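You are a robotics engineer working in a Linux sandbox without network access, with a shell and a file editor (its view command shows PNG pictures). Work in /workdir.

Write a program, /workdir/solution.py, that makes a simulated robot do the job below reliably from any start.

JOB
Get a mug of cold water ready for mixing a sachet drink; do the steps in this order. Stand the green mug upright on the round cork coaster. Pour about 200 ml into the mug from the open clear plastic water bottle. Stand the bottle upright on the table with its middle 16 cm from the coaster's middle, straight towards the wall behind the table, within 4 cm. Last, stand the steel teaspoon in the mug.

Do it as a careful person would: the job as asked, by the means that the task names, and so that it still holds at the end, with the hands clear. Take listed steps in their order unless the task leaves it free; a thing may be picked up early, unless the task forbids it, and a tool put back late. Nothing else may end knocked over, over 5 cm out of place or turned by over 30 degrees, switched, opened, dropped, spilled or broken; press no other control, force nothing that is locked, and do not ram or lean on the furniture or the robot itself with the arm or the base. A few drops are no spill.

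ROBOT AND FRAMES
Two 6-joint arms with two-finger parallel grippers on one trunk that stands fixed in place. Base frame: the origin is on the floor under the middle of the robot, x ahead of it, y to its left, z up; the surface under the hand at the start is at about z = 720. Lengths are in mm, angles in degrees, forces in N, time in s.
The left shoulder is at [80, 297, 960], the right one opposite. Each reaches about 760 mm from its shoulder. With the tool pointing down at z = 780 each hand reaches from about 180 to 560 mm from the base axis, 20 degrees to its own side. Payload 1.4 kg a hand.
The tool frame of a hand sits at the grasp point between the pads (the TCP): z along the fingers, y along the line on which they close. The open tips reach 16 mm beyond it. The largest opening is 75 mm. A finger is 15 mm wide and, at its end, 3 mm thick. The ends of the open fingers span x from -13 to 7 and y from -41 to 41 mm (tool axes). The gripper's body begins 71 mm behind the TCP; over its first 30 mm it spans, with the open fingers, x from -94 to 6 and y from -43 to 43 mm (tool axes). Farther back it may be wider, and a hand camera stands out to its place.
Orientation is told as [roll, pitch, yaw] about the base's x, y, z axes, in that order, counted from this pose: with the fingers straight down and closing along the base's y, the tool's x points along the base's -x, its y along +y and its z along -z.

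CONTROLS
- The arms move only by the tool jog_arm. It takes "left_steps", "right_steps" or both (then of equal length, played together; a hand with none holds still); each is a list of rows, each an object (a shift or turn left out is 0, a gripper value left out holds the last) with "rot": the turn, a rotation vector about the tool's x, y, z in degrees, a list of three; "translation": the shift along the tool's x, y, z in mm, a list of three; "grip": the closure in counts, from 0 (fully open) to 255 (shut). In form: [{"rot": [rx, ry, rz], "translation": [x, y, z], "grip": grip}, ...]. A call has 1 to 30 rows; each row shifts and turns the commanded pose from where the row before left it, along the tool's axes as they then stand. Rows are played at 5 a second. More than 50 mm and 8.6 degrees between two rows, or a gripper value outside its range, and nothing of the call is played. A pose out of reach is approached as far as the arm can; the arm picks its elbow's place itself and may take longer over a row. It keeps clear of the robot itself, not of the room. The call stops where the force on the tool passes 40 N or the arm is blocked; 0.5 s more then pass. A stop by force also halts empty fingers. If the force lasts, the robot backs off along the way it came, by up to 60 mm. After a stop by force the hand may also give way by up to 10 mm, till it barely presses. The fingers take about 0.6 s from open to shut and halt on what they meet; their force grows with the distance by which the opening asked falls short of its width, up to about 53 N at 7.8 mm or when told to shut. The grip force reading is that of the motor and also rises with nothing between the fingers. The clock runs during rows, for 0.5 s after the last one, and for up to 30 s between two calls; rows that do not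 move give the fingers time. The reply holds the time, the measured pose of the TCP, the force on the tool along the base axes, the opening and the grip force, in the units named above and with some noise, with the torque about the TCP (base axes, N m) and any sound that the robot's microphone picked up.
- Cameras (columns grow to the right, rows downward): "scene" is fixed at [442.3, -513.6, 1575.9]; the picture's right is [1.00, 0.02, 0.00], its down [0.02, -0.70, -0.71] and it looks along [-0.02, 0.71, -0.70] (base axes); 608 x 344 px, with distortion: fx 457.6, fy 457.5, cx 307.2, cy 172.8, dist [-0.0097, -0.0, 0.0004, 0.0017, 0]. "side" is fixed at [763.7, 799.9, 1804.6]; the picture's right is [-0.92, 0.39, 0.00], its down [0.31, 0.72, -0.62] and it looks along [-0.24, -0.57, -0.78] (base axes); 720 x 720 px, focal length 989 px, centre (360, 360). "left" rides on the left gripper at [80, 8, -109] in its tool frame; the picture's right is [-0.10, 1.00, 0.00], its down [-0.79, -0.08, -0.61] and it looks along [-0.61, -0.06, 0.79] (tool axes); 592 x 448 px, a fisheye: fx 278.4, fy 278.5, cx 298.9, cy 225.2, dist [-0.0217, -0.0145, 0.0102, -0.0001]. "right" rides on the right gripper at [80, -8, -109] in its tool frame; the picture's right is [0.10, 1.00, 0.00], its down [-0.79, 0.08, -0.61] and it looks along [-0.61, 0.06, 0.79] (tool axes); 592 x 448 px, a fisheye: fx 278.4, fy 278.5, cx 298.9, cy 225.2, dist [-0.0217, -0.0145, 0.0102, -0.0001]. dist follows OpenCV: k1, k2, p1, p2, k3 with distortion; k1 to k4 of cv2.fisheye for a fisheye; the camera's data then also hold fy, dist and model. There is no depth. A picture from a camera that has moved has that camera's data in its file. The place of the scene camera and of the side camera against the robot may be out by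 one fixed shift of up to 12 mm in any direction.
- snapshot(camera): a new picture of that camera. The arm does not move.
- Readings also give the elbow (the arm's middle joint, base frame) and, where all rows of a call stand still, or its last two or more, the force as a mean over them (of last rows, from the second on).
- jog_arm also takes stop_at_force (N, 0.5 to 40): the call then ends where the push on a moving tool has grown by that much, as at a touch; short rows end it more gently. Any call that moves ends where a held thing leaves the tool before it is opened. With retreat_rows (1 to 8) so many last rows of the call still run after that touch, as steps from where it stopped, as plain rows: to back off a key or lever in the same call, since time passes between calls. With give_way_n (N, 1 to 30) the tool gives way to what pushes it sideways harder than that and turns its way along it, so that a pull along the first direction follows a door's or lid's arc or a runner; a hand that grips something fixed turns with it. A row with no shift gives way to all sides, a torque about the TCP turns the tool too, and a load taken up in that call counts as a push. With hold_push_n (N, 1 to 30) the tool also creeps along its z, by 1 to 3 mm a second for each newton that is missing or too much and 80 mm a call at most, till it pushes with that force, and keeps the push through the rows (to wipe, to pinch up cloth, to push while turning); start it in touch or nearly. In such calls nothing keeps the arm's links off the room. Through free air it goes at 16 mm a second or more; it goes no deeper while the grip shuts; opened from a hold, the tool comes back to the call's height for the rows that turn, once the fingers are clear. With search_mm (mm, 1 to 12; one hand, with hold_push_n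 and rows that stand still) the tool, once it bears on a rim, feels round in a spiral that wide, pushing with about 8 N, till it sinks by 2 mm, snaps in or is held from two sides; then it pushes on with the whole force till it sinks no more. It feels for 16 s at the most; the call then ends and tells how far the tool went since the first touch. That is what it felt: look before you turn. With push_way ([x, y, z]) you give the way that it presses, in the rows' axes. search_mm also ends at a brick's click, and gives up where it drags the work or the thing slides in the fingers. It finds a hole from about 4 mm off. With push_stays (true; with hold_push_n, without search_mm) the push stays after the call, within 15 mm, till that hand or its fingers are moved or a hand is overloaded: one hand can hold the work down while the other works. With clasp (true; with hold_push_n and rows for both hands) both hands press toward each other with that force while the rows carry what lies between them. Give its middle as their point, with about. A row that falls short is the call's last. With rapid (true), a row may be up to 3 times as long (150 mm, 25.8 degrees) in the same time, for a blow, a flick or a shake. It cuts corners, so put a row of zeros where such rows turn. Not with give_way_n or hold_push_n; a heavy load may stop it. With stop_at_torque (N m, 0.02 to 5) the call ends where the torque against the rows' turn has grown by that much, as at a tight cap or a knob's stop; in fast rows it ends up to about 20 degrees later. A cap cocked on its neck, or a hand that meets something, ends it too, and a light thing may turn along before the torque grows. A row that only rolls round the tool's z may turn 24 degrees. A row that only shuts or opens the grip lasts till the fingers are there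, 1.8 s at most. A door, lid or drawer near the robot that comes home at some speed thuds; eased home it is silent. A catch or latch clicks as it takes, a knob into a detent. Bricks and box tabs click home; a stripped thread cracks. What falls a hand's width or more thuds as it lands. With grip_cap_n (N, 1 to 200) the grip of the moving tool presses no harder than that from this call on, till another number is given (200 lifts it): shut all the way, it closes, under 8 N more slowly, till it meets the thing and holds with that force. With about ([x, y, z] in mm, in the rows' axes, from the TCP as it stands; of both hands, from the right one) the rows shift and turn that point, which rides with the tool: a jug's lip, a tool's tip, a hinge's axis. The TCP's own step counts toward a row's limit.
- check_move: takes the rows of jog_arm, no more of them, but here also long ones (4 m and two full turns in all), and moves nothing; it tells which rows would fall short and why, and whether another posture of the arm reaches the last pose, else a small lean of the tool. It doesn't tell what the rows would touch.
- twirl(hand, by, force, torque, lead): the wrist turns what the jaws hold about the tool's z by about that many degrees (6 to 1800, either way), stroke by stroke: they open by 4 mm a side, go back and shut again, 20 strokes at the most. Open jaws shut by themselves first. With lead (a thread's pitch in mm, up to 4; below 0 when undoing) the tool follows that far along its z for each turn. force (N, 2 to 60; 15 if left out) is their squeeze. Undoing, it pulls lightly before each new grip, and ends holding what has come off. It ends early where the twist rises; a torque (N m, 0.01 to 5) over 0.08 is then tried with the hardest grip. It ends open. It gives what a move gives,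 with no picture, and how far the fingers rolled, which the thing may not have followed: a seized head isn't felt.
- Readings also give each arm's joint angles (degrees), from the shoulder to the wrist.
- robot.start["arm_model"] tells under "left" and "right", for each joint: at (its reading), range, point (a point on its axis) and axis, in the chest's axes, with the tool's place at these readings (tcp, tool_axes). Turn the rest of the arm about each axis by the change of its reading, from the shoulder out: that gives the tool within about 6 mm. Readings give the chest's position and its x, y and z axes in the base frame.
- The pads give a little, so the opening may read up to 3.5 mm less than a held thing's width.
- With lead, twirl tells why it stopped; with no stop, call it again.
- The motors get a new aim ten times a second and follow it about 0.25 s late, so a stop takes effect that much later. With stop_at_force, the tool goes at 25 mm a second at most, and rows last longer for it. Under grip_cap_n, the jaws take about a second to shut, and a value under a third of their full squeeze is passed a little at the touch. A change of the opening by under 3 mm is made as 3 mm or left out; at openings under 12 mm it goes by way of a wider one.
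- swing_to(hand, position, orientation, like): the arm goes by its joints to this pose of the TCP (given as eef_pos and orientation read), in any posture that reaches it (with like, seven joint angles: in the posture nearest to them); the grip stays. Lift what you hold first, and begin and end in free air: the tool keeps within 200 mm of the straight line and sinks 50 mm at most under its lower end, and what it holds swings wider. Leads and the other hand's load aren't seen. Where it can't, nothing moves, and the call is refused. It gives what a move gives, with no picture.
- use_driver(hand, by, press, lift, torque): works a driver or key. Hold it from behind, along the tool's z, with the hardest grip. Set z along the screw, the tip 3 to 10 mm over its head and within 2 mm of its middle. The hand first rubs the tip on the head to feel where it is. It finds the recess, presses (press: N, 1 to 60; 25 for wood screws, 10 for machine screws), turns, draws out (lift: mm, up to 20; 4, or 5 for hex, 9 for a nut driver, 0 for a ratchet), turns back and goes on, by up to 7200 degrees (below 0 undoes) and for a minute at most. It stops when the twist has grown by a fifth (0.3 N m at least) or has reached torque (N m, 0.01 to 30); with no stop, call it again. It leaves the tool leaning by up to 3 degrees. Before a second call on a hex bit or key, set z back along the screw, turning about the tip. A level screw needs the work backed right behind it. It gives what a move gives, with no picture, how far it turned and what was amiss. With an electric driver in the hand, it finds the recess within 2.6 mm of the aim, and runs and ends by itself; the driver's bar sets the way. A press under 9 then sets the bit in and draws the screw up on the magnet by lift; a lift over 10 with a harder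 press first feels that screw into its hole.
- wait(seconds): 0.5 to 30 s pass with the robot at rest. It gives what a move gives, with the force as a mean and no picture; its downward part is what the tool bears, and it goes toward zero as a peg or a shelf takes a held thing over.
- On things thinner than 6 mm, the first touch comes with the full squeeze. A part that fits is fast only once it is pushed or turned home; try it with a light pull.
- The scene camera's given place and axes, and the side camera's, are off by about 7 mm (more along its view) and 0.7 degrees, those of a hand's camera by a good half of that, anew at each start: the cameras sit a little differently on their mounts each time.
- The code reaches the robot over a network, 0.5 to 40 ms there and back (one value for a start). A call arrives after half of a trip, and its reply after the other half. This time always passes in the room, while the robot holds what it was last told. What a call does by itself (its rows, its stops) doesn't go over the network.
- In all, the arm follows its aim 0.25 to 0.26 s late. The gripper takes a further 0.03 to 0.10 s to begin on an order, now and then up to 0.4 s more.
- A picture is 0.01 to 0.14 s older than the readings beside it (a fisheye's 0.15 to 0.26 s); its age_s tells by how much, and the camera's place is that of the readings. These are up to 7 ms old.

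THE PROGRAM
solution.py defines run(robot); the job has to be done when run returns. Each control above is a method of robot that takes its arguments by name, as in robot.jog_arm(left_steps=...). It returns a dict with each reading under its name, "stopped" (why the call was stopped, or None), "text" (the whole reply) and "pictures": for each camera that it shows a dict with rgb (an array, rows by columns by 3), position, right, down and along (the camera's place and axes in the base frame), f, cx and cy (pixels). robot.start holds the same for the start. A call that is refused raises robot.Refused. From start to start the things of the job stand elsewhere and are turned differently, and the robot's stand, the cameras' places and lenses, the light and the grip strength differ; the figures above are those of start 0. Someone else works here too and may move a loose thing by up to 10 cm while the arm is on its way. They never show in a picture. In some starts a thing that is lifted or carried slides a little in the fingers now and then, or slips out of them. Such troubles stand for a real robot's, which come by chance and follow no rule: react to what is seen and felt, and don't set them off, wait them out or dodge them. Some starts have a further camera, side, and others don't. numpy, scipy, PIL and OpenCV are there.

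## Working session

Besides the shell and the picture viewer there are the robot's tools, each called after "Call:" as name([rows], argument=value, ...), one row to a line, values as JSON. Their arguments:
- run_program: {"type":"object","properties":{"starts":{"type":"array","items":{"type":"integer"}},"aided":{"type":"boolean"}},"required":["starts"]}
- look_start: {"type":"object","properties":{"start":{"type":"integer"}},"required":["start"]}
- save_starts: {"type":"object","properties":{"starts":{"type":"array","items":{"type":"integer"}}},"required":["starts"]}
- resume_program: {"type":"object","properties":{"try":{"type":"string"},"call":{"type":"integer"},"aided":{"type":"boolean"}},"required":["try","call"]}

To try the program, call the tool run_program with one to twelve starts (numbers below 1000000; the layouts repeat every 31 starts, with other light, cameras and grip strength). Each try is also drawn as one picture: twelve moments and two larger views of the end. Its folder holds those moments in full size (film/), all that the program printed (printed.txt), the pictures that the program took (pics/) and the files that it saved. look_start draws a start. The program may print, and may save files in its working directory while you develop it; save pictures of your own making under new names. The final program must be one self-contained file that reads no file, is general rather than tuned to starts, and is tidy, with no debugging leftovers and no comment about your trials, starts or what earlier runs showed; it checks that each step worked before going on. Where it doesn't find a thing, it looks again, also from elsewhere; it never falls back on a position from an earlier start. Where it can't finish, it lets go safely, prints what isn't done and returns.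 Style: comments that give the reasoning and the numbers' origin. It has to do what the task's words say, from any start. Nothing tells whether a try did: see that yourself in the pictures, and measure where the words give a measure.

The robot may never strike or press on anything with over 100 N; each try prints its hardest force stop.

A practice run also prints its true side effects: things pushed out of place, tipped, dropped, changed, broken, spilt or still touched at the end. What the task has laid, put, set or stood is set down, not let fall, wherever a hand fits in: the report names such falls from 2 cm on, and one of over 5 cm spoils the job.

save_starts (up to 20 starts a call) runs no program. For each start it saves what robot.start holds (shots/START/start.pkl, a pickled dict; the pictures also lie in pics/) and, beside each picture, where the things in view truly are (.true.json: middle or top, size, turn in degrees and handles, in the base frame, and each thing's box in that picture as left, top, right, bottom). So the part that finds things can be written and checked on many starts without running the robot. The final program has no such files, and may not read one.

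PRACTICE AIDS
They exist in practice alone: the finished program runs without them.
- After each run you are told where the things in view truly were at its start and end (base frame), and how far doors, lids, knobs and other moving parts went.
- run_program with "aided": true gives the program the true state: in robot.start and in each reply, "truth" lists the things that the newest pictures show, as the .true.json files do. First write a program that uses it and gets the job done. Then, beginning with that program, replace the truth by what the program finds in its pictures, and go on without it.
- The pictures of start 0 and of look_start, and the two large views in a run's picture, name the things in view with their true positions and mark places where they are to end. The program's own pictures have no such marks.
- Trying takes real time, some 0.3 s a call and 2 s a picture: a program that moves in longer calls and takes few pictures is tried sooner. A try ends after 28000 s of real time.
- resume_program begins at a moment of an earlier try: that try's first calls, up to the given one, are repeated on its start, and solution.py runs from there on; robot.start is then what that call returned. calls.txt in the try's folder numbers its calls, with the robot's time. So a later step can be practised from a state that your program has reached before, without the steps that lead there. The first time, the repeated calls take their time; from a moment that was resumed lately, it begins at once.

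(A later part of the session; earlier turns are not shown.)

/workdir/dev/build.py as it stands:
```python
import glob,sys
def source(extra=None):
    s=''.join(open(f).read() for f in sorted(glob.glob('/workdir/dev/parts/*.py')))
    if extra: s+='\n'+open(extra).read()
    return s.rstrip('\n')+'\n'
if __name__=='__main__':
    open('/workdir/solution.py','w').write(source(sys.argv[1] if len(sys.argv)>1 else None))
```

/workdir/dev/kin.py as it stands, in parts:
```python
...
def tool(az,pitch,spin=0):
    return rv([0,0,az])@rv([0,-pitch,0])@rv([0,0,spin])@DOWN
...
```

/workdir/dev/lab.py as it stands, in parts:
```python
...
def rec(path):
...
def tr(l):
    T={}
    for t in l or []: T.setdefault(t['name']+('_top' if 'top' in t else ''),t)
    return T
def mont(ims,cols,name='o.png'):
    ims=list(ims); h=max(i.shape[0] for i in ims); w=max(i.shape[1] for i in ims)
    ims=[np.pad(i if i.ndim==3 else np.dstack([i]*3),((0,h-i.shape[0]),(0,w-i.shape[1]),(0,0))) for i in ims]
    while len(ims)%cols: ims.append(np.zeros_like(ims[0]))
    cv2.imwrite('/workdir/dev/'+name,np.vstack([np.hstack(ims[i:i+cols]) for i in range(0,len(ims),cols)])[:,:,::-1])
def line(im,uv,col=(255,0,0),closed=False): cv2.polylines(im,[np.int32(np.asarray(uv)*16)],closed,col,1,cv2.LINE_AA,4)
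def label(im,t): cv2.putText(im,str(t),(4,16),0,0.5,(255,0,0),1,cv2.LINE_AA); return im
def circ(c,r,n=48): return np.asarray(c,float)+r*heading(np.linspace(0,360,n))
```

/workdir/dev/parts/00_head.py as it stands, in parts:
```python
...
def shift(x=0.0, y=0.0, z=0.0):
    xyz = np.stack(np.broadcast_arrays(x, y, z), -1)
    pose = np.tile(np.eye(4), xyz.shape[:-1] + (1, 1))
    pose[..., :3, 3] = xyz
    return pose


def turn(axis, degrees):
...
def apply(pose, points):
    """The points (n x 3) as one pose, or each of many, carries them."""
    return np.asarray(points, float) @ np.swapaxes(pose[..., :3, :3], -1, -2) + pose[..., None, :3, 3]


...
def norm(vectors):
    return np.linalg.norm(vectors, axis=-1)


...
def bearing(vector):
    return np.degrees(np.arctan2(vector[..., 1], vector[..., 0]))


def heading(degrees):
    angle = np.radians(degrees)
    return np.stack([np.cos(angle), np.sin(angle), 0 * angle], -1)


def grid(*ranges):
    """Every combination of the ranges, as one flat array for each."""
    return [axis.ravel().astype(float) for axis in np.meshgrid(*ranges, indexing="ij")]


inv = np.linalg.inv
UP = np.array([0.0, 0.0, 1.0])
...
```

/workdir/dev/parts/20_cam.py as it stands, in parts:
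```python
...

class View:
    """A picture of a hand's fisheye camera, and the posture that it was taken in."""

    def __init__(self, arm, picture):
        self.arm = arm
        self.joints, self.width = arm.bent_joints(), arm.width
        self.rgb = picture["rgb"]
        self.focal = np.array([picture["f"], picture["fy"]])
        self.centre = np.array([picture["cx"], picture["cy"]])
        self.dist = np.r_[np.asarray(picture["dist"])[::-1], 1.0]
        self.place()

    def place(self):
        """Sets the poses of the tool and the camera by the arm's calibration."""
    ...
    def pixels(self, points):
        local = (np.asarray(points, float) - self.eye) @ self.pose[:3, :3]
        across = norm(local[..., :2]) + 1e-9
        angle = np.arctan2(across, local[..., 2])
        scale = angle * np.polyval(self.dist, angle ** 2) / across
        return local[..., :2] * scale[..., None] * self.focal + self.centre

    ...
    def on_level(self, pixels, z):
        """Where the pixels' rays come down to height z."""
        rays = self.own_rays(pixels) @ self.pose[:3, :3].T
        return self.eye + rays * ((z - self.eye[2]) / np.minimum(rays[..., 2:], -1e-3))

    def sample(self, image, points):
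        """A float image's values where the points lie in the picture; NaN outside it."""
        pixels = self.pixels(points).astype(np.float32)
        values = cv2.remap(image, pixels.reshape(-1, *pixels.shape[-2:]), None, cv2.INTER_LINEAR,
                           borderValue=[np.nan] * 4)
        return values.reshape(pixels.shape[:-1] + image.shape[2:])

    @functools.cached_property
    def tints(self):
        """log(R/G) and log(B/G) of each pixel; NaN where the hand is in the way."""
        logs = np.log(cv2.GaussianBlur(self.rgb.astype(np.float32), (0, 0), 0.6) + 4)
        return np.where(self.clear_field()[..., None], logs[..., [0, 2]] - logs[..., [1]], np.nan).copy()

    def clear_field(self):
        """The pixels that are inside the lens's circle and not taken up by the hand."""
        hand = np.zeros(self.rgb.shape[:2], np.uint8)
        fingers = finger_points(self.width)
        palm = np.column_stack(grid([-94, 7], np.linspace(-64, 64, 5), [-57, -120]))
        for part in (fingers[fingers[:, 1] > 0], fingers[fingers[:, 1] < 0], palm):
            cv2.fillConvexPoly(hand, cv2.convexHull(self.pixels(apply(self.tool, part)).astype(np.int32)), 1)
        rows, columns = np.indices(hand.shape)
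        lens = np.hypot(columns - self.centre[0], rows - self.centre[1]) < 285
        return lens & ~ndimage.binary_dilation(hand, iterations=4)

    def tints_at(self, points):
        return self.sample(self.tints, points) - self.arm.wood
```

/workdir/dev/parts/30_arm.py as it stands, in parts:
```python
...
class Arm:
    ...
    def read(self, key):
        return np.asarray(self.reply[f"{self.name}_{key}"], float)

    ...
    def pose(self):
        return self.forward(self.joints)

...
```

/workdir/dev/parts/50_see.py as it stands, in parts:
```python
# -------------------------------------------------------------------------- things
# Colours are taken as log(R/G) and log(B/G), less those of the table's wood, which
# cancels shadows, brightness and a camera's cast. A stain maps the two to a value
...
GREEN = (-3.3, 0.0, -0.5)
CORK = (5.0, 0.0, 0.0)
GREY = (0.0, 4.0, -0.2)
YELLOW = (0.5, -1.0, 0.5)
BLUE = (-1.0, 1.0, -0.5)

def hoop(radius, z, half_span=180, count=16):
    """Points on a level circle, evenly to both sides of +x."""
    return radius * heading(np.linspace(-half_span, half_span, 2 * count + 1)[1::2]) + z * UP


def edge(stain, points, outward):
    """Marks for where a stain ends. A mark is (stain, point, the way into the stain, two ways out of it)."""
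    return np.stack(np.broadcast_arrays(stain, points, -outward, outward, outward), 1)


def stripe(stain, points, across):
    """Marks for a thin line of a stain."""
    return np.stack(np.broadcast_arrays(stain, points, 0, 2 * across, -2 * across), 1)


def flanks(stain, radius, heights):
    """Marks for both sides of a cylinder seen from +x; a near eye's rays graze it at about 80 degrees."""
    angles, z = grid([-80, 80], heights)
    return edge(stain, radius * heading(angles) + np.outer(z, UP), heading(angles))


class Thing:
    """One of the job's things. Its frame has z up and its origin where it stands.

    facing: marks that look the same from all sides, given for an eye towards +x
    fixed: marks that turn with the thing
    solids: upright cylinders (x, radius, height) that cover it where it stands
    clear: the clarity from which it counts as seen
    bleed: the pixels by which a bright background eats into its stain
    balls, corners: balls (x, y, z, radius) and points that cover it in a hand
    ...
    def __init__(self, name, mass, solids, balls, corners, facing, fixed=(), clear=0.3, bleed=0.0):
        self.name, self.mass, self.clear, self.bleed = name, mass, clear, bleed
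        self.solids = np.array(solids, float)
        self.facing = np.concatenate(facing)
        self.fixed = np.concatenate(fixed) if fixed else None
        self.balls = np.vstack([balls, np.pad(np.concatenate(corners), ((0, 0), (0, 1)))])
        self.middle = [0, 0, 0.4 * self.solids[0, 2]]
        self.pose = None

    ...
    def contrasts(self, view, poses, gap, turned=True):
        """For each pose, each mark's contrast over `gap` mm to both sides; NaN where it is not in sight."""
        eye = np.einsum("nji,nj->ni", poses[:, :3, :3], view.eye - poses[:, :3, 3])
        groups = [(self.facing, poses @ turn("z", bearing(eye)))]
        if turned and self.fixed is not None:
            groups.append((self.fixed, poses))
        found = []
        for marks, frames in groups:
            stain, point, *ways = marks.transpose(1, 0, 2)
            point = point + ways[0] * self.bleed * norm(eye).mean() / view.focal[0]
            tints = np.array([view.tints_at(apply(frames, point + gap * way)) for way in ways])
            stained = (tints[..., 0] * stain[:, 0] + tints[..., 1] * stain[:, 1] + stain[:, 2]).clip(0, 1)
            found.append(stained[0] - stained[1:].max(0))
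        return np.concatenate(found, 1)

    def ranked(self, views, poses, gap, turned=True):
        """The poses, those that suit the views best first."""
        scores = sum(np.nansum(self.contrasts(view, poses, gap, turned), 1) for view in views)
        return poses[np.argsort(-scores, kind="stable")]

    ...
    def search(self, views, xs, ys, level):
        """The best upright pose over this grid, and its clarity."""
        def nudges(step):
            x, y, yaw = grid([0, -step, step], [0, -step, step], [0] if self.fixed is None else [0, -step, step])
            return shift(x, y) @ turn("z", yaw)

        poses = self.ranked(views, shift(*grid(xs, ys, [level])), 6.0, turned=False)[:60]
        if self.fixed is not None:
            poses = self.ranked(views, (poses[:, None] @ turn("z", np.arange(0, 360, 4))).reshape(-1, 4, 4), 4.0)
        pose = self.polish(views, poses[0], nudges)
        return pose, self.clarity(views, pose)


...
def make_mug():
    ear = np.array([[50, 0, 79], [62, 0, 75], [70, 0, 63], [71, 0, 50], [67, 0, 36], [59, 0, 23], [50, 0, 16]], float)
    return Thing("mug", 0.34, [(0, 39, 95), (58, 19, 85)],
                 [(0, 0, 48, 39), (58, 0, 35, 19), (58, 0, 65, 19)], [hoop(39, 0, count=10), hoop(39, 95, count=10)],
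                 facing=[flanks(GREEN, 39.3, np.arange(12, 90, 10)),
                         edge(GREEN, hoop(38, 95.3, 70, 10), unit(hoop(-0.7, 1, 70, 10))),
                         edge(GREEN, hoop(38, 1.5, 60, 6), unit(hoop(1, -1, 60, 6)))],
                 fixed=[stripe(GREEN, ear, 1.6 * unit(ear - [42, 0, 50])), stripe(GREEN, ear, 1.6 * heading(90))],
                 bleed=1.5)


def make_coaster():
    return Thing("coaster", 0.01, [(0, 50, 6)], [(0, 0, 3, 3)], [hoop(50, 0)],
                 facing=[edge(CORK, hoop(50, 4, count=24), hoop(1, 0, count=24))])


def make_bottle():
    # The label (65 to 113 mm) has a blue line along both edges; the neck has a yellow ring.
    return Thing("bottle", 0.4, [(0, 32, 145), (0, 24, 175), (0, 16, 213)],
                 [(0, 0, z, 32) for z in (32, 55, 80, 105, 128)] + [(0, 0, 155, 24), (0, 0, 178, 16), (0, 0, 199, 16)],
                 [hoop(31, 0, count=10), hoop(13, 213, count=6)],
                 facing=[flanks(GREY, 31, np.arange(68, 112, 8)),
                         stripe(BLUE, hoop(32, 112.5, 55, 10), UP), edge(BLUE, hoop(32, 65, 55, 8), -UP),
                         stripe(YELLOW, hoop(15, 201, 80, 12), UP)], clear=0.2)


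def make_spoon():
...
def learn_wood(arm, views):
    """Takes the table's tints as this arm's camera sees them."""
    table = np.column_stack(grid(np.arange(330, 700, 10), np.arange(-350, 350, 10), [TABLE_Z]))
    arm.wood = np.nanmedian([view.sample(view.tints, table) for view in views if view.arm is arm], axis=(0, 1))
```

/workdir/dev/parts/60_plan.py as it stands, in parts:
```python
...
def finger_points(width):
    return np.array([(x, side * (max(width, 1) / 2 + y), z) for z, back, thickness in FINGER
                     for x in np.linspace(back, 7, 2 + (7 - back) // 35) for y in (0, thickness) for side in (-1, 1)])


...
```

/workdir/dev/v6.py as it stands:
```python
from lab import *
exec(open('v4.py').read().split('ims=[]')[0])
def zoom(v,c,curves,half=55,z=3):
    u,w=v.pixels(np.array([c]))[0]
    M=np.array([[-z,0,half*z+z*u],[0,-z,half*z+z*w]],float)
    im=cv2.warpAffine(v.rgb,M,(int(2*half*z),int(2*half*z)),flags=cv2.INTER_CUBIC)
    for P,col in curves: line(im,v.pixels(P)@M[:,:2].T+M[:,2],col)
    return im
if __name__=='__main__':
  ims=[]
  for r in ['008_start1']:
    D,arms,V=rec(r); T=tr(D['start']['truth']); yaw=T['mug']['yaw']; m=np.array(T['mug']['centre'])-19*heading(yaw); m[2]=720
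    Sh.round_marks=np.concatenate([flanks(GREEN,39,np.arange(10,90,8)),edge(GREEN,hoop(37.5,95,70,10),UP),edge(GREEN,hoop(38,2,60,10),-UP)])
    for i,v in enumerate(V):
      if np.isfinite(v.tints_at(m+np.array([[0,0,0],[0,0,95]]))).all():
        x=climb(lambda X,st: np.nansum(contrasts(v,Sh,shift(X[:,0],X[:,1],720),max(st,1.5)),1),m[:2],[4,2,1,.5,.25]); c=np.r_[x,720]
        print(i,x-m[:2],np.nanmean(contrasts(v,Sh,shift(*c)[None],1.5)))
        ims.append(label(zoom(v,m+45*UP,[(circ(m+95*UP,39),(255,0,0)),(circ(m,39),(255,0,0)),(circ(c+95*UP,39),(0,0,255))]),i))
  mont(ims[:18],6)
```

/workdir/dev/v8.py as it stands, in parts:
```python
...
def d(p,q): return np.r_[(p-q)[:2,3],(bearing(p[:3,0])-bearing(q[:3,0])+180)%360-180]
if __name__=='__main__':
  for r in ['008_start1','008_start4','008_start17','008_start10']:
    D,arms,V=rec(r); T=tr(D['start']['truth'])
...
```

View /workdir/dev/o.png

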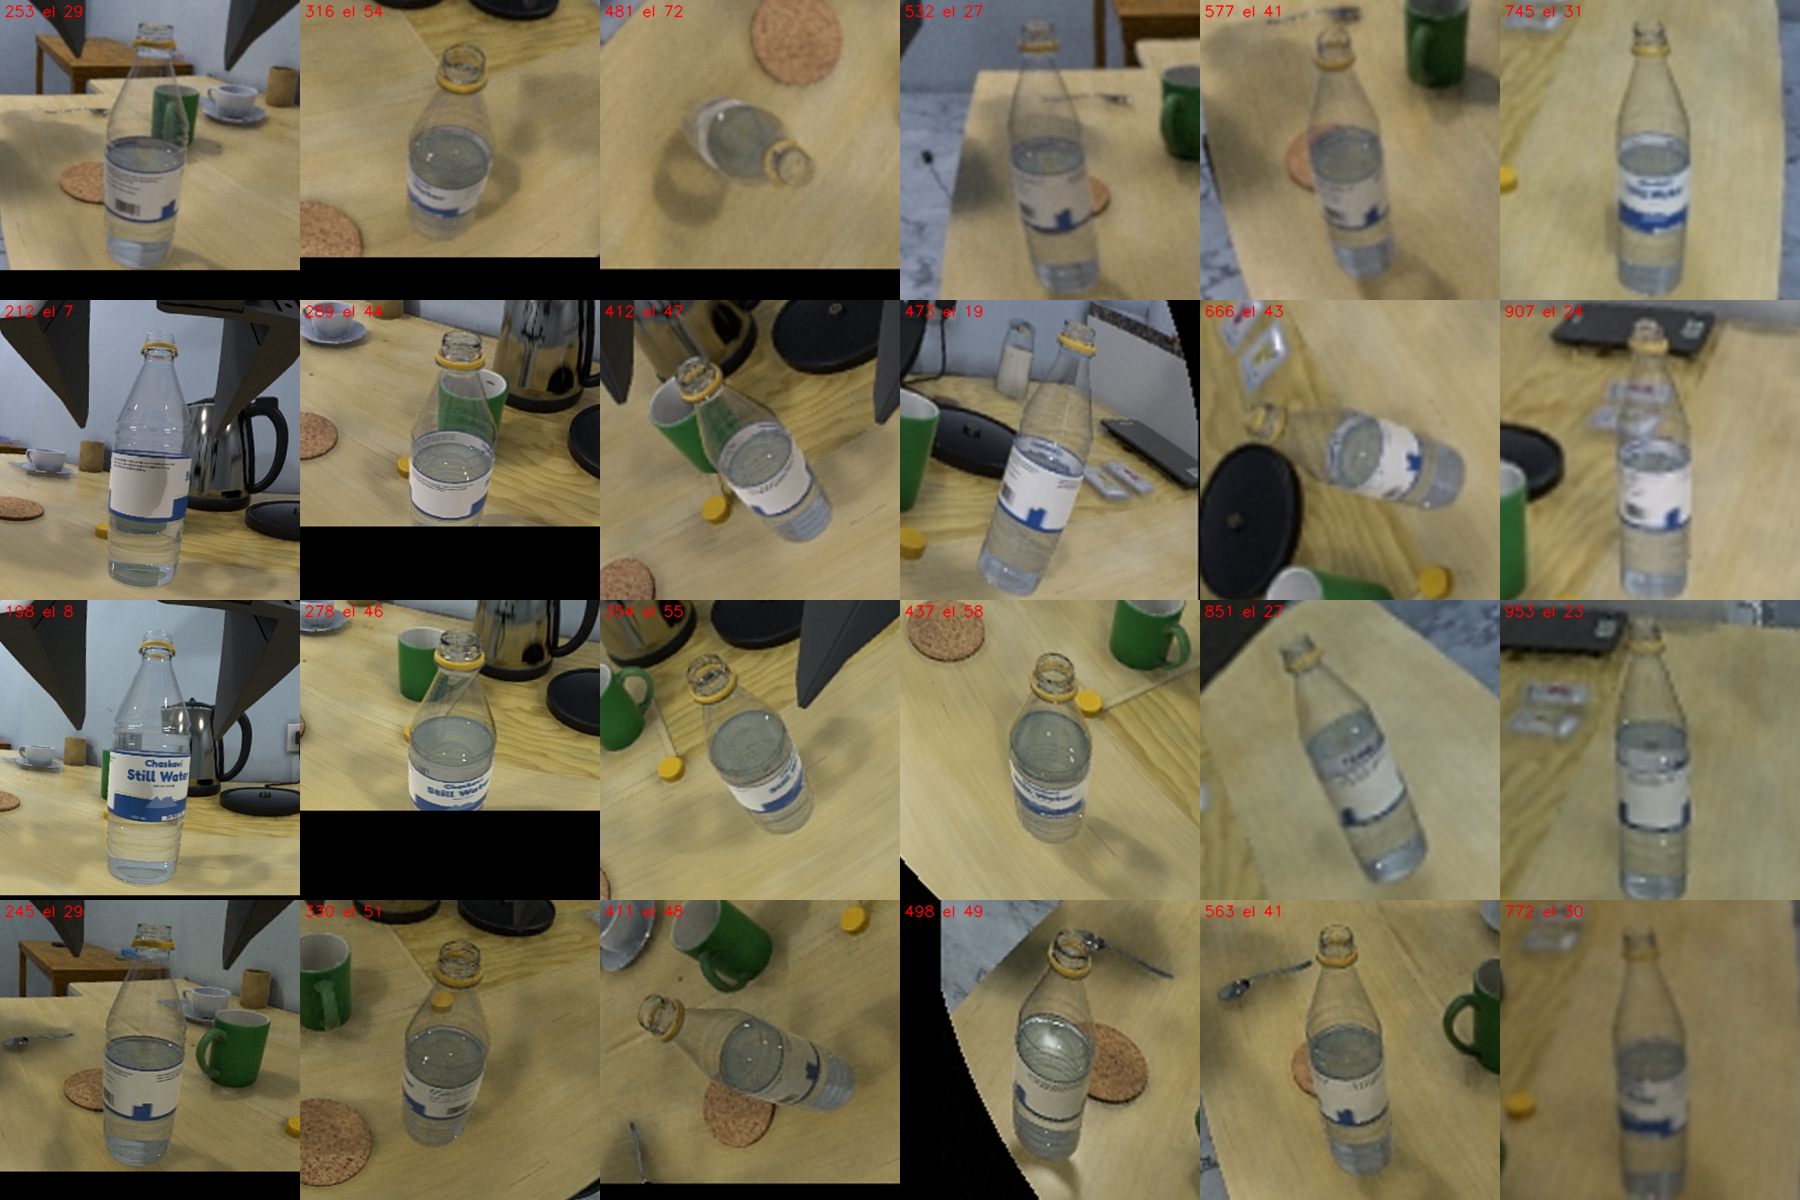

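```bash
cd /workdir/dev && cp -r parts parts_v1 && python - <<'E'
import re
p='parts/20_cam.py'; s=open(p).read()
i=s.index('    def sample(self')
s=s[:i]+'''    def sample(self, image, points):
        """A float image's values where the points (rows by columns by 3) lie in the picture; NaN outside it."""
        return cv2.remap(image, self.pixels(points).astype(np.float32), None, cv2.INTER_LINEAR,
                         borderValue=[np.nan] * 4)

    @functools.cached_property
    def logs(self):
        return np.log(cv2.GaussianBlur(self.rgb.astype(np.float32), (0, 0), 0.6) + 4)

    @functools.cached_property
    def tints(self):
        """log(R/G) and log(B/G) of each pixel, which shadows and brightness leave alone."""
        return (self.logs[..., [0, 2]] - self.logs[..., [1]] + self.blind[..., None]).copy()

    @functools.cached_property
    def blind(self):
        """NaN for the pixels outside the lens's circle or taken up by the hand, 0 for the others."""
        hand = np.zeros(self.rgb.shape[:2], np.uint8)
        fingers = finger_points(self.width)
        palm = np.column_stack(grid([-94, 7], np.linspace(-64, 64, 5), [-68, -120]))
        for part in (fingers[fingers[:, 1] > 0], fingers[fingers[:, 1] < 0], palm):
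            cv2.fillConvexPoly(hand, cv2.convexHull(self.pixels(apply(self.tool, part)).astype(np.int32)), 1)
        rows, columns = np.indices(hand.shape)
        outside = np.hypot(columns - self.centre[0], rows - self.centre[1]) > LENS_RADIUS
        return np.where(outside | ndimage.binary_dilation(hand, iterations=4), np.nan, 0).astype(np.float32)

    def stain(self, name):
        """How strongly each pixel shows a stain, from 0 to 1."""
        if name not in self.stains:
            if name == "ink":  # much less red than its surroundings
                value = 2.5 * (cv2.GaussianBlur(self.logs[..., 0], (0, 0), 5) - self.logs[..., 0])
            elif name == "outline":  # any change from pixel to pixel
                value = 5 * np.hypot(*np.gradient(self.logs, axis=(0, 1))).mean(2)
            else:
                value = (self.tints - self.arm.wood) @ COLOURS[name][:2] + COLOURS[name][2]
            self.stains[name] = (value.clip(0, 1) + self.blind).astype(np.float32)
        return self.stains[name]
'''
s=s.replace('''class View:''','''LENS_RADIUS = 285  # pixels; the fisheye's picture fades out beyond

# A colour is told by log(R/G) and log(B/G), less those of the table's wood, which cancels
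# a camera's cast. These are the factors of the two and a constant.
COLOURS = {"green": (-3.3, 0.0, -0.5), "cork": (5.0, 0.0, 0.0), "grey": (0.0, 4.0, -0.2),
           "yellow": (0.5, -1.0, 0.5), "blue": (-1.0, 1.0, -0.5)}


class View:''')
s=s.replace('''        self.place()

    def place''','''        self.stains = {}
        self.place()

    def place''')
open(p,'w').write(s)
p='parts/40_calib.py'; s=open(p).read(); s=s.replace('< 285','< LENS_RADIUS'); open(p,'w').write(s)
p='parts/50_see.py'; s=open(p).read()
i=s.index('# Colours are'); j=s.index('def hoop')
s=s[:i]+'''# A thing is found by trying poses for it and seeing how well its marks then fall on the
# pictures. Marks are (stain, points, the way into the stain, two ways out of it).

'''+s[j:]
i=s.index('def edge('); j=s.index('class Thing')
s=s[:i]+'''def edge(stain, points, outward):
    """Marks for where a stain ends."""
    return stain, *np.broadcast_arrays(points, -outward, outward, outward)


def stripe(stain, points, across):
    """Marks for a thin line of a stain."""
    return stain, *np.broadcast_arrays(points, 0, 2 * across, -2 * across)


def flanks(radius, heights):
    """Points and normals on both sides of a cylinder seen from +x; a near eye grazes it at about 80 degrees."""
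    angles, z = grid([-80, 80], heights)
    return radius * heading(angles) + np.outer(z, UP), heading(angles)


'''+s[j:]
s=s.replace('''        self.facing = np.concatenate(facing)
        self.fixed = np.concatenate(fixed) if fixed else None
''','''        self.facing, self.fixed = facing, fixed
''')
i=s.index('        groups = [(self.facing'); j=s.index('    def ranked')
s=s[:i]+'''        groups = [(self.facing, poses @ turn("z", bearing(eye))), (self.fixed if turned else (), poses)]
        found = []
        for marks, frames in groups:
            for stain, points, *ways in marks:
                points = points + ways[0] * self.bleed * norm(eye).mean() / view.focal[0]
                inside, *outside = (view.sample(view.stain(stain), apply(frames, points + gap * way)) for way in ways)
                found.append(inside - np.maximum(*outside))
        return np.concatenate(found, 1)

'''+s[j:]
s=s.replace('[0] if self.fixed is None else [0, -step, step]','[0, -step, step] if self.fixed else [0]').replace('if self.fixed is not None:','if self.fixed:')
s=s.replace('flanks(GREEN, 39.3, np.arange(12, 90, 10))','edge(GREEN, *flanks(39.3, np.arange(12, 90, 10)))').replace('flanks(GREY, 31, np.arange(68, 112, 8))','edge(GREY, *flanks(31, np.arange(68, 112, 8)))')
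for n in 'GREEN CORK GREY YELLOW BLUE'.split(): s=re.sub(r'\b'+n+r'\b','"'+n.lower()+'"',s)
s=s.replace('[view.sample(view.tints, table) for view in views if view.arm is arm], axis=(0, 1))','[view.sample(view.tints, table[None])[0] for view in views if view.arm is arm], (0, 1))')
open(p,'w').write(s)
E
cat > v14.py <<'E'
from lab import *
from v8 import truepose,d
import time
def B(facing):
    b=make_bottle(); b.facing=facing; return b
half=lambda st,p,o:(st,*np.broadcast_arrays(p,0,2*o,2*o))
ring=stripe("yellow", hoop(15, 201, 80, 12), UP)
cands={'old':make_bottle(),
 'ink':B([stripe('ink',hoop(32,112.5,65,10),UP),half('ink',hoop(32,66.5,65,10),-UP),ring]),
 'ink+out':B([stripe('ink',hoop(32,112.5,65,10),UP),half('ink',hoop(32,66.5,65,10),-UP),ring,stripe('outline',*flanks(32,np.arange(20,112,10)))]),
 'ink+blue+out':B([stripe('ink',hoop(32,112.5,65,10),UP),half('blue',hoop(32,66.5,65,10),-UP),ring,stripe('outline',*flanks(32,np.arange(20,112,10)))]),
 'all':B([stripe('ink',hoop(32,112.5,65,8),UP),stripe('blue',hoop(32,112.5,65,4),UP),half('blue',hoop(32,66.5,65,8),-UP),half('ink',hoop(32,66.5,65,4),-UP),ring,stripe('outline',*flanks(32,np.arange(20,112,12))),edge('grey',*flanks(31,np.arange(70,112,12)))]),
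}
if __name__=='__main__':
  R={k:[] for k in cands}
  for r in ['008_start1','008_start4','008_start17','008_start10','012_start3']:
    D,arms,V=rec(r)
    p=make_bottle().search(V[:22],np.arange(300,600,7),np.arange(-400,200,7),720)[0]
    for i,v in enumerate(V[:30] if r[:3]=='012' else V):
        if norm(v.eye-p[:3,3])<600 and np.isfinite(cands['old'].contrasts(v,p[None],4)).mean()>0.5:
            for k,th in cands.items():
                q,c=th.search([v],p[0,3]+np.arange(-120,120,6)+2,p[1,3]+np.arange(-120,120,6)+3,720)
                f=th.search([v],p[0,3]+np.arange(-120,120,6),p[1,3]+np.arange(-120,120,6)+(200 if p[1,3]<0 else -200),720)[1]
                R[k].append((norm(d(q,p)[:2]),c,f,norm(v.eye-p[:3,3]-100*UP)))
  for k,a in R.items():
    a=np.array(a); print(k,len(a),'err',np.percentile(a[:,0],[50,80,90,95]),'bad',(a[:,0]>12).sum(),'true',np.percentile(a[:,1],[0,5,20,50]),'false',np.percentile(a[:,2],[50,90,100]))
    n=a[a[:,3]<260]; print('   near',n.T)
E
time python v14.py
```

```text
old 73 err [ 2.92  7.28 14.67 44.14] bad 10 true [0.06 0.15 0.26 0.35] false [0.08 0.21 0.3 ]
   near [[  1.12   3.54  86.     1.8    4.    13.29   1.58   2.24   2.06   1.8    3.61  14.87  56.   114.42]
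 [  0.45   0.38   0.25   0.51   0.43   0.28   0.65   0.65   0.41   0.54   0.36   0.06   0.1    0.26]
 [  0.2    0.19   0.09   0.08   0.21   0.17   0.09   0.22   0.18   0.15   0.16   0.08   0.19   0.23]
 [251.8  219.55 216.79 240.37 209.39 204.69 226.41 196.38 192.31 248.19 219.63 217.13 202.92 130.64]]
ink 73 err [ 2.06  4.86 75.66 87.07] bad 9 true [0.04 0.15 0.3  0.43] false [0.16 0.33 0.43]
   near [[  0.     2.06   2.12   1.12   3.04   4.61   1.8    3.2   90.9    1.12   2.     3.2  155.98  72.55]
 [  0.64   0.71   0.81   0.83   0.72   0.54   0.72   0.66   0.59   0.84   0.73   0.64   0.35   0.31]
 [  0.08   0.37   0.28   0.29   0.3    0.31   0.29   0.39   0.31   0.15   0.37   0.23   0.35   0.33]
 [251.8  219.55 216.79 240.37 209.39 204.69 226.41 196.38 192.31 248.19 219.63 217.13 202.92 130.64]]
ink+out 73 err [  2.06   7.89 116.36 139.5 ] bad 14 true [0.07 0.09 0.17 0.28] false [0.1  0.22 0.37]
   near [[  0.     2.     1.58   1.12   3.04   4.3    1.8    1.41   1.58   1.12   2.06   2.69 158.9   77.59]
 [  0.38   0.45   0.44   0.58   0.51   0.34   0.49   0.5    0.34   0.54   0.51   0.43   0.2    0.25]
 [  0.11   0.16   0.07   0.19   0.12   0.2    0.18   0.23   0.19   0.1    0.21   0.18   0.08   0.37]
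 [251.8  219.55 216.79 240.37 209.39 204.69 226.41 196.38 192.31 248.19 219.63 217.13 202.92 130.64]]
ink+blue+out 73 err [  2.5  112.92 130.51 144.74] bad 20 true [0.   0.06 0.13 0.19] false [0.09 0.18 0.39]
   near [[  1.12   3.81   1.58   1.12   4.     4.92   1.8    1.8    1.58   0.71   3.61   3.61 158.09  78.26]
 [  0.26   0.35   0.36   0.45   0.44   0.32   0.45   0.47   0.35   0.43   0.43   0.37   0.2    0.25]
 [  0.11   0.06  -0.02   0.13  -0.01   0.04   0.11   0.23  -0.02   0.12   0.09   0.07   0.09   0.39]
 [251.8  219.55 216.79 240.37 209.39 204.69 226.41 196.38 192.31 248.19 219.63 217.13 202.92 130.64]]
all 73 err [ 1.8   3.92  6.87 26.  ] bad 5 true [0.09 0.14 0.22 0.28] false [0.07 0.15 0.23]
   near [[  0.5    1.8    1.58   1.12   3.04   4.92   1.8    1.8    1.5    0.71   2.24   3.61 125.9   43.83]
 [  0.38   0.39   0.35   0.55   0.47   0.34   0.5    0.51   0.41   0.5    0.42   0.35   0.2    0.31]
 [  0.05   0.15   0.04   0.02   0.12   0.07   0.09   0.17   0.11   0.05   0.12   0.06   0.2    0.19]
 [251.8  219.55 216.79 240.37 209.39 204.69 226.41 196.38 192.31 248.19 219.63 217.13 202.92 130.64]]
real	0m35.741s
user	0m34.839s
sys	0m0.988s
```

```bash
cd /workdir/dev && cat > v10.py <<'E'
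from lab import *
TH=dict(mug=make_mug(),coaster=make_coaster(),bottle=make_bottle(),spoon=make_spoon())
def draw(im,v,th,pose,col=(255,0,0),M=None):
    e=apply(inv(pose),[v.eye])[0]
    P=np.vstack([apply(pose@turn('z',bearing(e)),m[1]) for m in th.facing]+[apply(pose,m[1]) for m in th.fixed])
    U=v.pixels(P)
    if M is not None: U=U@M[:,:2].T+M[:,2]
    for u in U: cv2.circle(im,tuple(np.int32(u*16)),16,col,-1,cv2.LINE_AA,4)
def show(v,i='',more=(),mask=False):
    im=v.rgb.copy(); im=np.uint8((im*(190/np.percentile(im,97))).clip(0,255))
    if mask:
        for c in cv2.findContours(np.isfinite(v.blind).astype(np.uint8),cv2.RETR_LIST,cv2.CHAIN_APPROX_NONE)[0]: line(im,c[:,0],(0,255,255))
    if v.extra.get('held'): draw(im,v,TH[v.extra['held']],v.tool@v.extra['in_hand'])
    o=v.extra.get('other')
    if o and o[0]: draw(im,v,TH[o[0]],o[1],(255,0,255))
    for n,p in v.extra.get('things',{}).items():
        if p is not None and n!=v.extra.get('held') and not(o and o[0]==n): draw(im,v,TH[n],p,(0,255,255))
    for n,p in more: draw(im,v,TH[n],p,(255,255,0))
    return label(im[::-1,::-1].copy(),f'{i} {v.tag} {v.arm.name} {v.clock:.0f}')
if __name__=='__main__':
    D,arms,V=rec(sys.argv[1]); idx=eval(sys.argv[2]) if len(sys.argv)>2 else range(22,len(V))
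    mont([show(V[i],i) for i in idx if i<len(V)],3)
E
python - <<'E'
from v10 import *
D,arms,V=rec('012_start3')
p=shift(489,-125.5,720)
print(V[28].joints,V[28].eye)
ims=[show(V[i],i,[('bottle',p),('mug',shift(479,54,726)@turn('z',-106)),('coaster',D['things']['coaster'])],True) for i in (28,29,61)]
ims+=[np.uint8(np.nan_to_num(V[28].stain(n))*255)[::-1,::-1] for n in ('ink','outline','yellow')]
mont(ims,3)
E
```

```text
[  5.2   35.91 146.54 -66.63  53.17 -15.87] [ 354.38 -272.02  780.17]
```

View /workdir/dev/o.png

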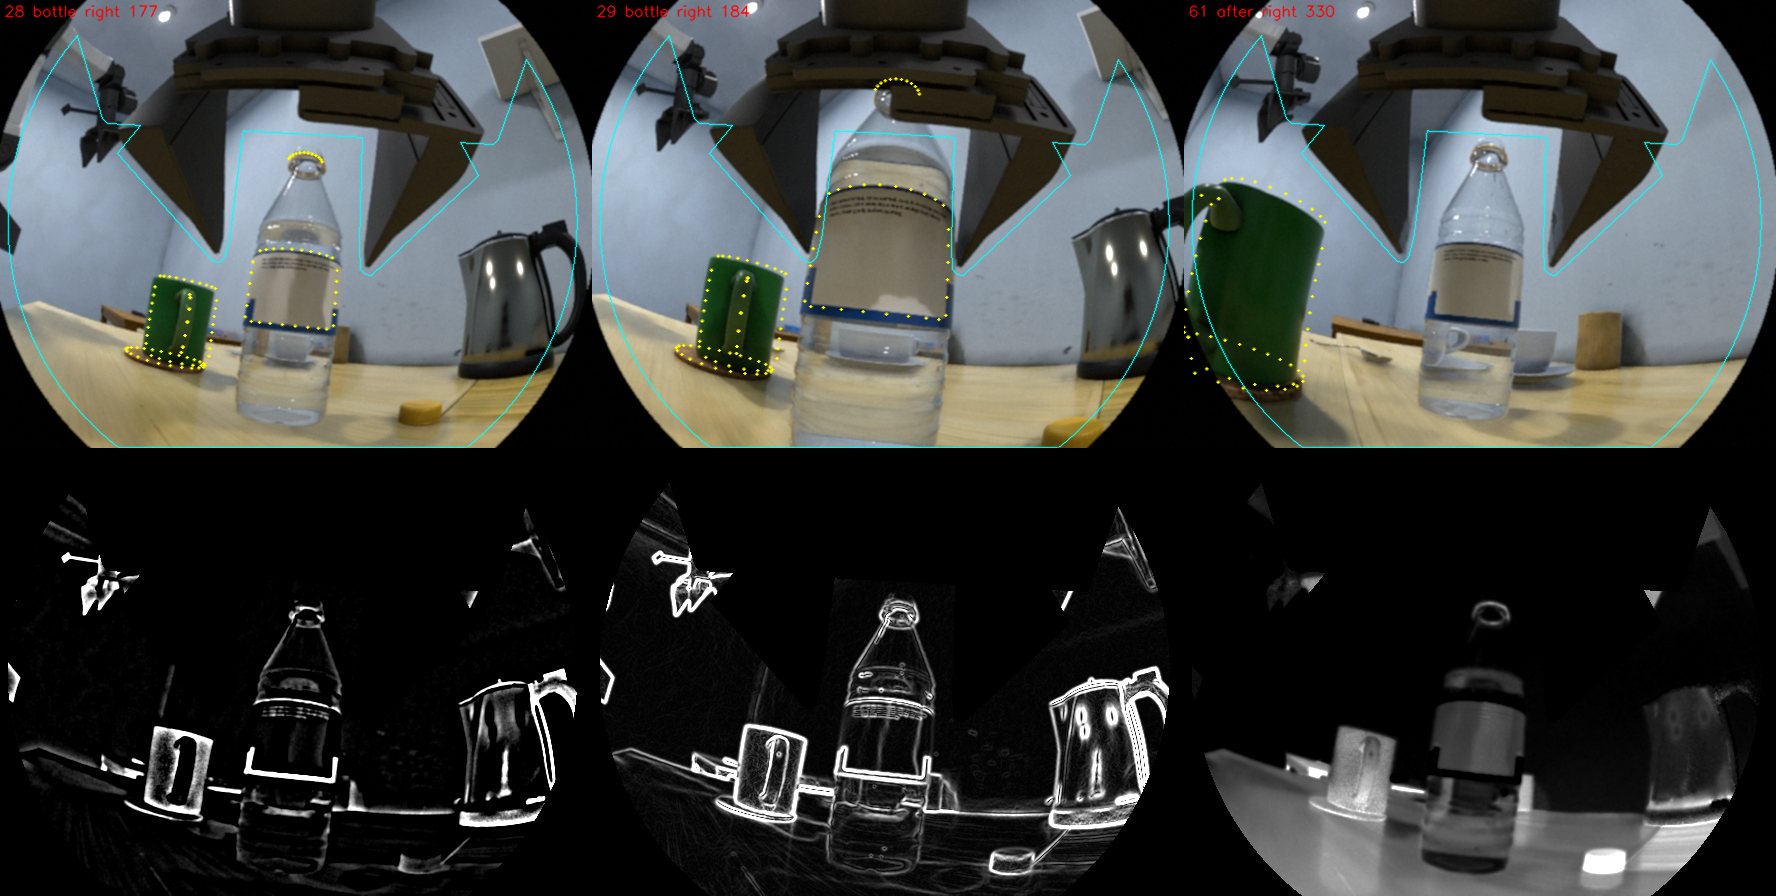

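```bash
cd /workdir/dev && python - <<'E'
from lab import *
from v6 import zoom
D,arms,V=rec('012_start3'); m=D['things']['mug']
th=make_mug(); ims=[]
for i in (35,58):
    v=V[i]; p,c=th.search([v],m[0,3]+np.arange(-20,20,4),m[1,3]+np.arange(-20,20,4),726); c0=p[:3,3]; print(c0,c,v.eye)
    v.rgb=np.uint8((v.rgb*1.7).clip(0,255))
    ims.append(zoom(v,c0+90*UP,[],half=50,z=8))
ims.append(zoom(v,c0+90*UP,[(circ(c0+95*UP,39),(255,0,0)),(circ(c0+95*UP,35),(255,0,0)),(circ(c0+(6+38)*UP,35),(0,0,255)),(circ(c0+(6+56)*UP,35),(255,255,0))],half=50,z=8))
mont(ims,3)
E
cat /workdir/runs/012_start3/calls.txt | tail -3
```

```text
[479.03  55.82 726.  ] 0.49549202297044836 [ 397.7   199.85 1003.12]
[479.04  56.92 726.  ] 0.4793371532274329 [ 397.15  199.67 1001.76]
256 329.9 s wait
257 329.9 s snapshot
258 335.6 s jog_arm
```

View /workdir/dev/o.png

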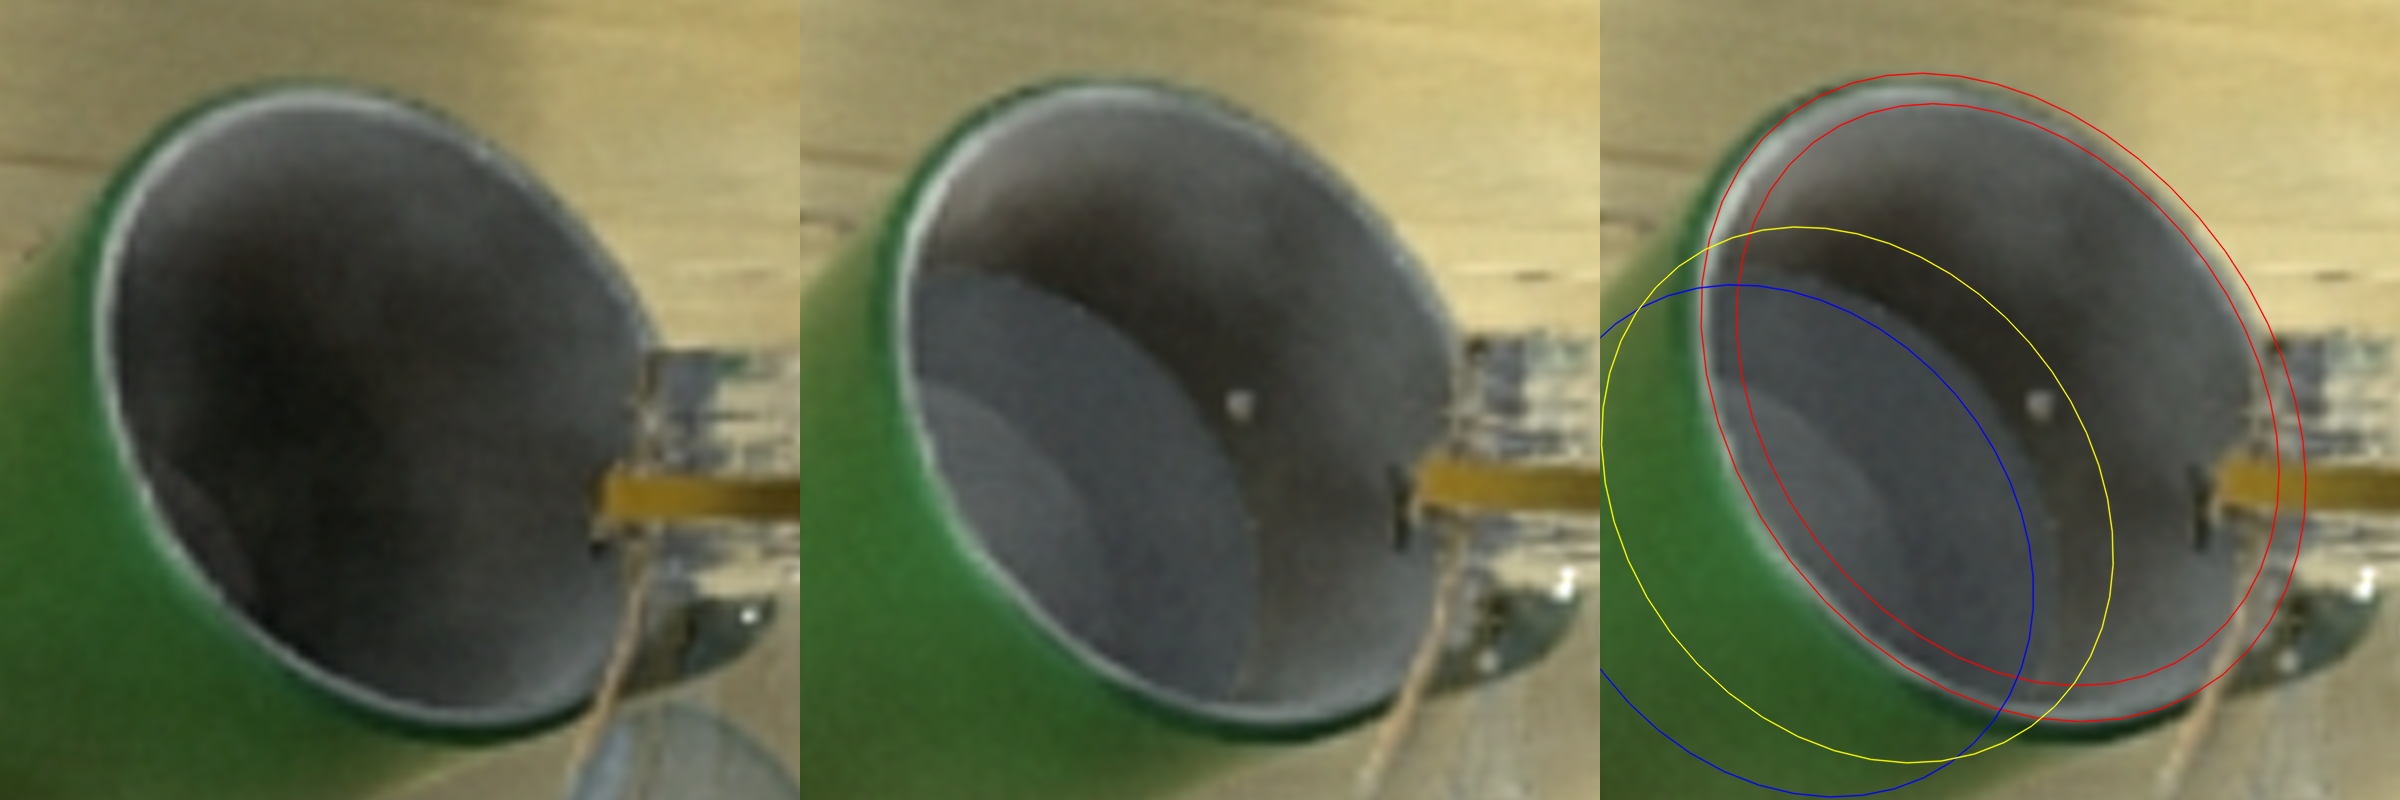

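```bash
cd /workdir/dev && python - <<'E'
from lab import *
from scipy.optimize import least_squares
D,arms,V=rec('012_start3')
def un(v,c,P): u=v.pixels(np.array([c]))[0]; return u+(400-np.array(P,float))/8
v=V[58]; c=np.array([479.04,56.92,816])
rim=un(v,c,np.array([(1105,92),(1000,115),(930,185),(905,290),(915,410),(965,530),(1050,630),(1150,695),(1260,720),(1370,690),(1455,380),(1400,260),(1300,160),(1200,110)])-[800,0])
wl=un(v,c,np.array([(940,265),(1010,275),(1080,308),(1150,360),(1210,435),(1245,520),(1255,600),(1240,690)])-[800,0])
fl=un(V[35],np.array([479.03,55.82,816]),[(152,460),(195,495),(230,545),(250,595)])
r=least_squares(lambda x:norm(v.on_level(rim,821)[:,:2]-x[:2])-x[2],[479,56,37]); print(r.x,r.fun); c=r.x[:2]
for R in (33,34,35,36,37):
    a=least_squares(lambda x:norm(v.on_level(wl,x[0])[:,:2]-c)-R,[770]); b=least_squares(lambda x:norm(V[35].on_level(fl,x[0])[:,:2]-c+[0,1.1])-R,[740])
    print(R,a.x-726,a.fun.std(),b.x-726,b.fun.std(),np.pi*R*R*(a.x-b.x)/1e3)
E
```

```text
[477.95  59.42  37.  ] [ 0.21  0.69  0.47 -0.62 -0.7  -0.37 -0.08  0.39  0.62  0.21 -0.93  0.12  0.13 -0.15]
33 [54.46] 1.0522594684962558 [5.94] 0.24920457211365607 [165.99]
34 [53.06] 0.8385967044530874 [4.51] 0.2759512264262353 [176.33]
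35 [51.67] 0.6531204176172277 [3.08] 0.301727990237074 [187.]
36 [50.28] 0.5128660191193757 [1.65] 0.326543134484782 [198.01]
37 [48.9] 0.44698173088666804 [0.22] 0.35042950623663116 [209.36]
```

```bash
cd /workdir/dev && python - <<'E'
from lab import *
from v6 import zoom
from v8 import truepose
C=[]
for r in ['008_start1','008_start4','008_start17','008_start10','009_start1','010_start1']:
    D,arms,V=rec(r); T=tr(D['start']['truth']) if D['start'].get('truth') else None
    th=make_mug(); p=th.search(V[:22],np.arange(400,760,7),np.arange(-300,350,7),720)[0][:3,3]
    for i,v in enumerate(V):
        e=v.eye-p-95*UP; el=np.degrees(np.arcsin(e[2]/norm(e)))
        if np.isfinite(v.sample(v.blind,circ(p+95*UP,39)[None])).all() and el>52 and not v.extra.get('held'): C.append((norm(e),el,r,i,v,p))
C.sort(key=lambda c:c[0]-3*c[1]); ims=[]
for d,el,r,i,v,p in C[:8]:
    half=278*55/d; v.rgb=np.uint8((v.rgb*1.6).clip(0,255)); print(r,i,d,el)
    ims.append(label(zoom(v,p+90*UP,[],half=half,z=240/half),f'{r} {i} {d:.0f} {el:.0f}'))
mont(ims,4)
E
```

```text
008_start1 5 337.1550736579128 53.37843208685698
009_start1 5 337.7294451672174 53.32378840150268
010_start1 5 338.59751735574537 53.29660228099
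008_start1 3 497.8900809468347 52.936046195731905
009_start1 3 501.92000034075716 53.26121258887861
010_start1 3 502.89168969357996 53.52860899540661
```

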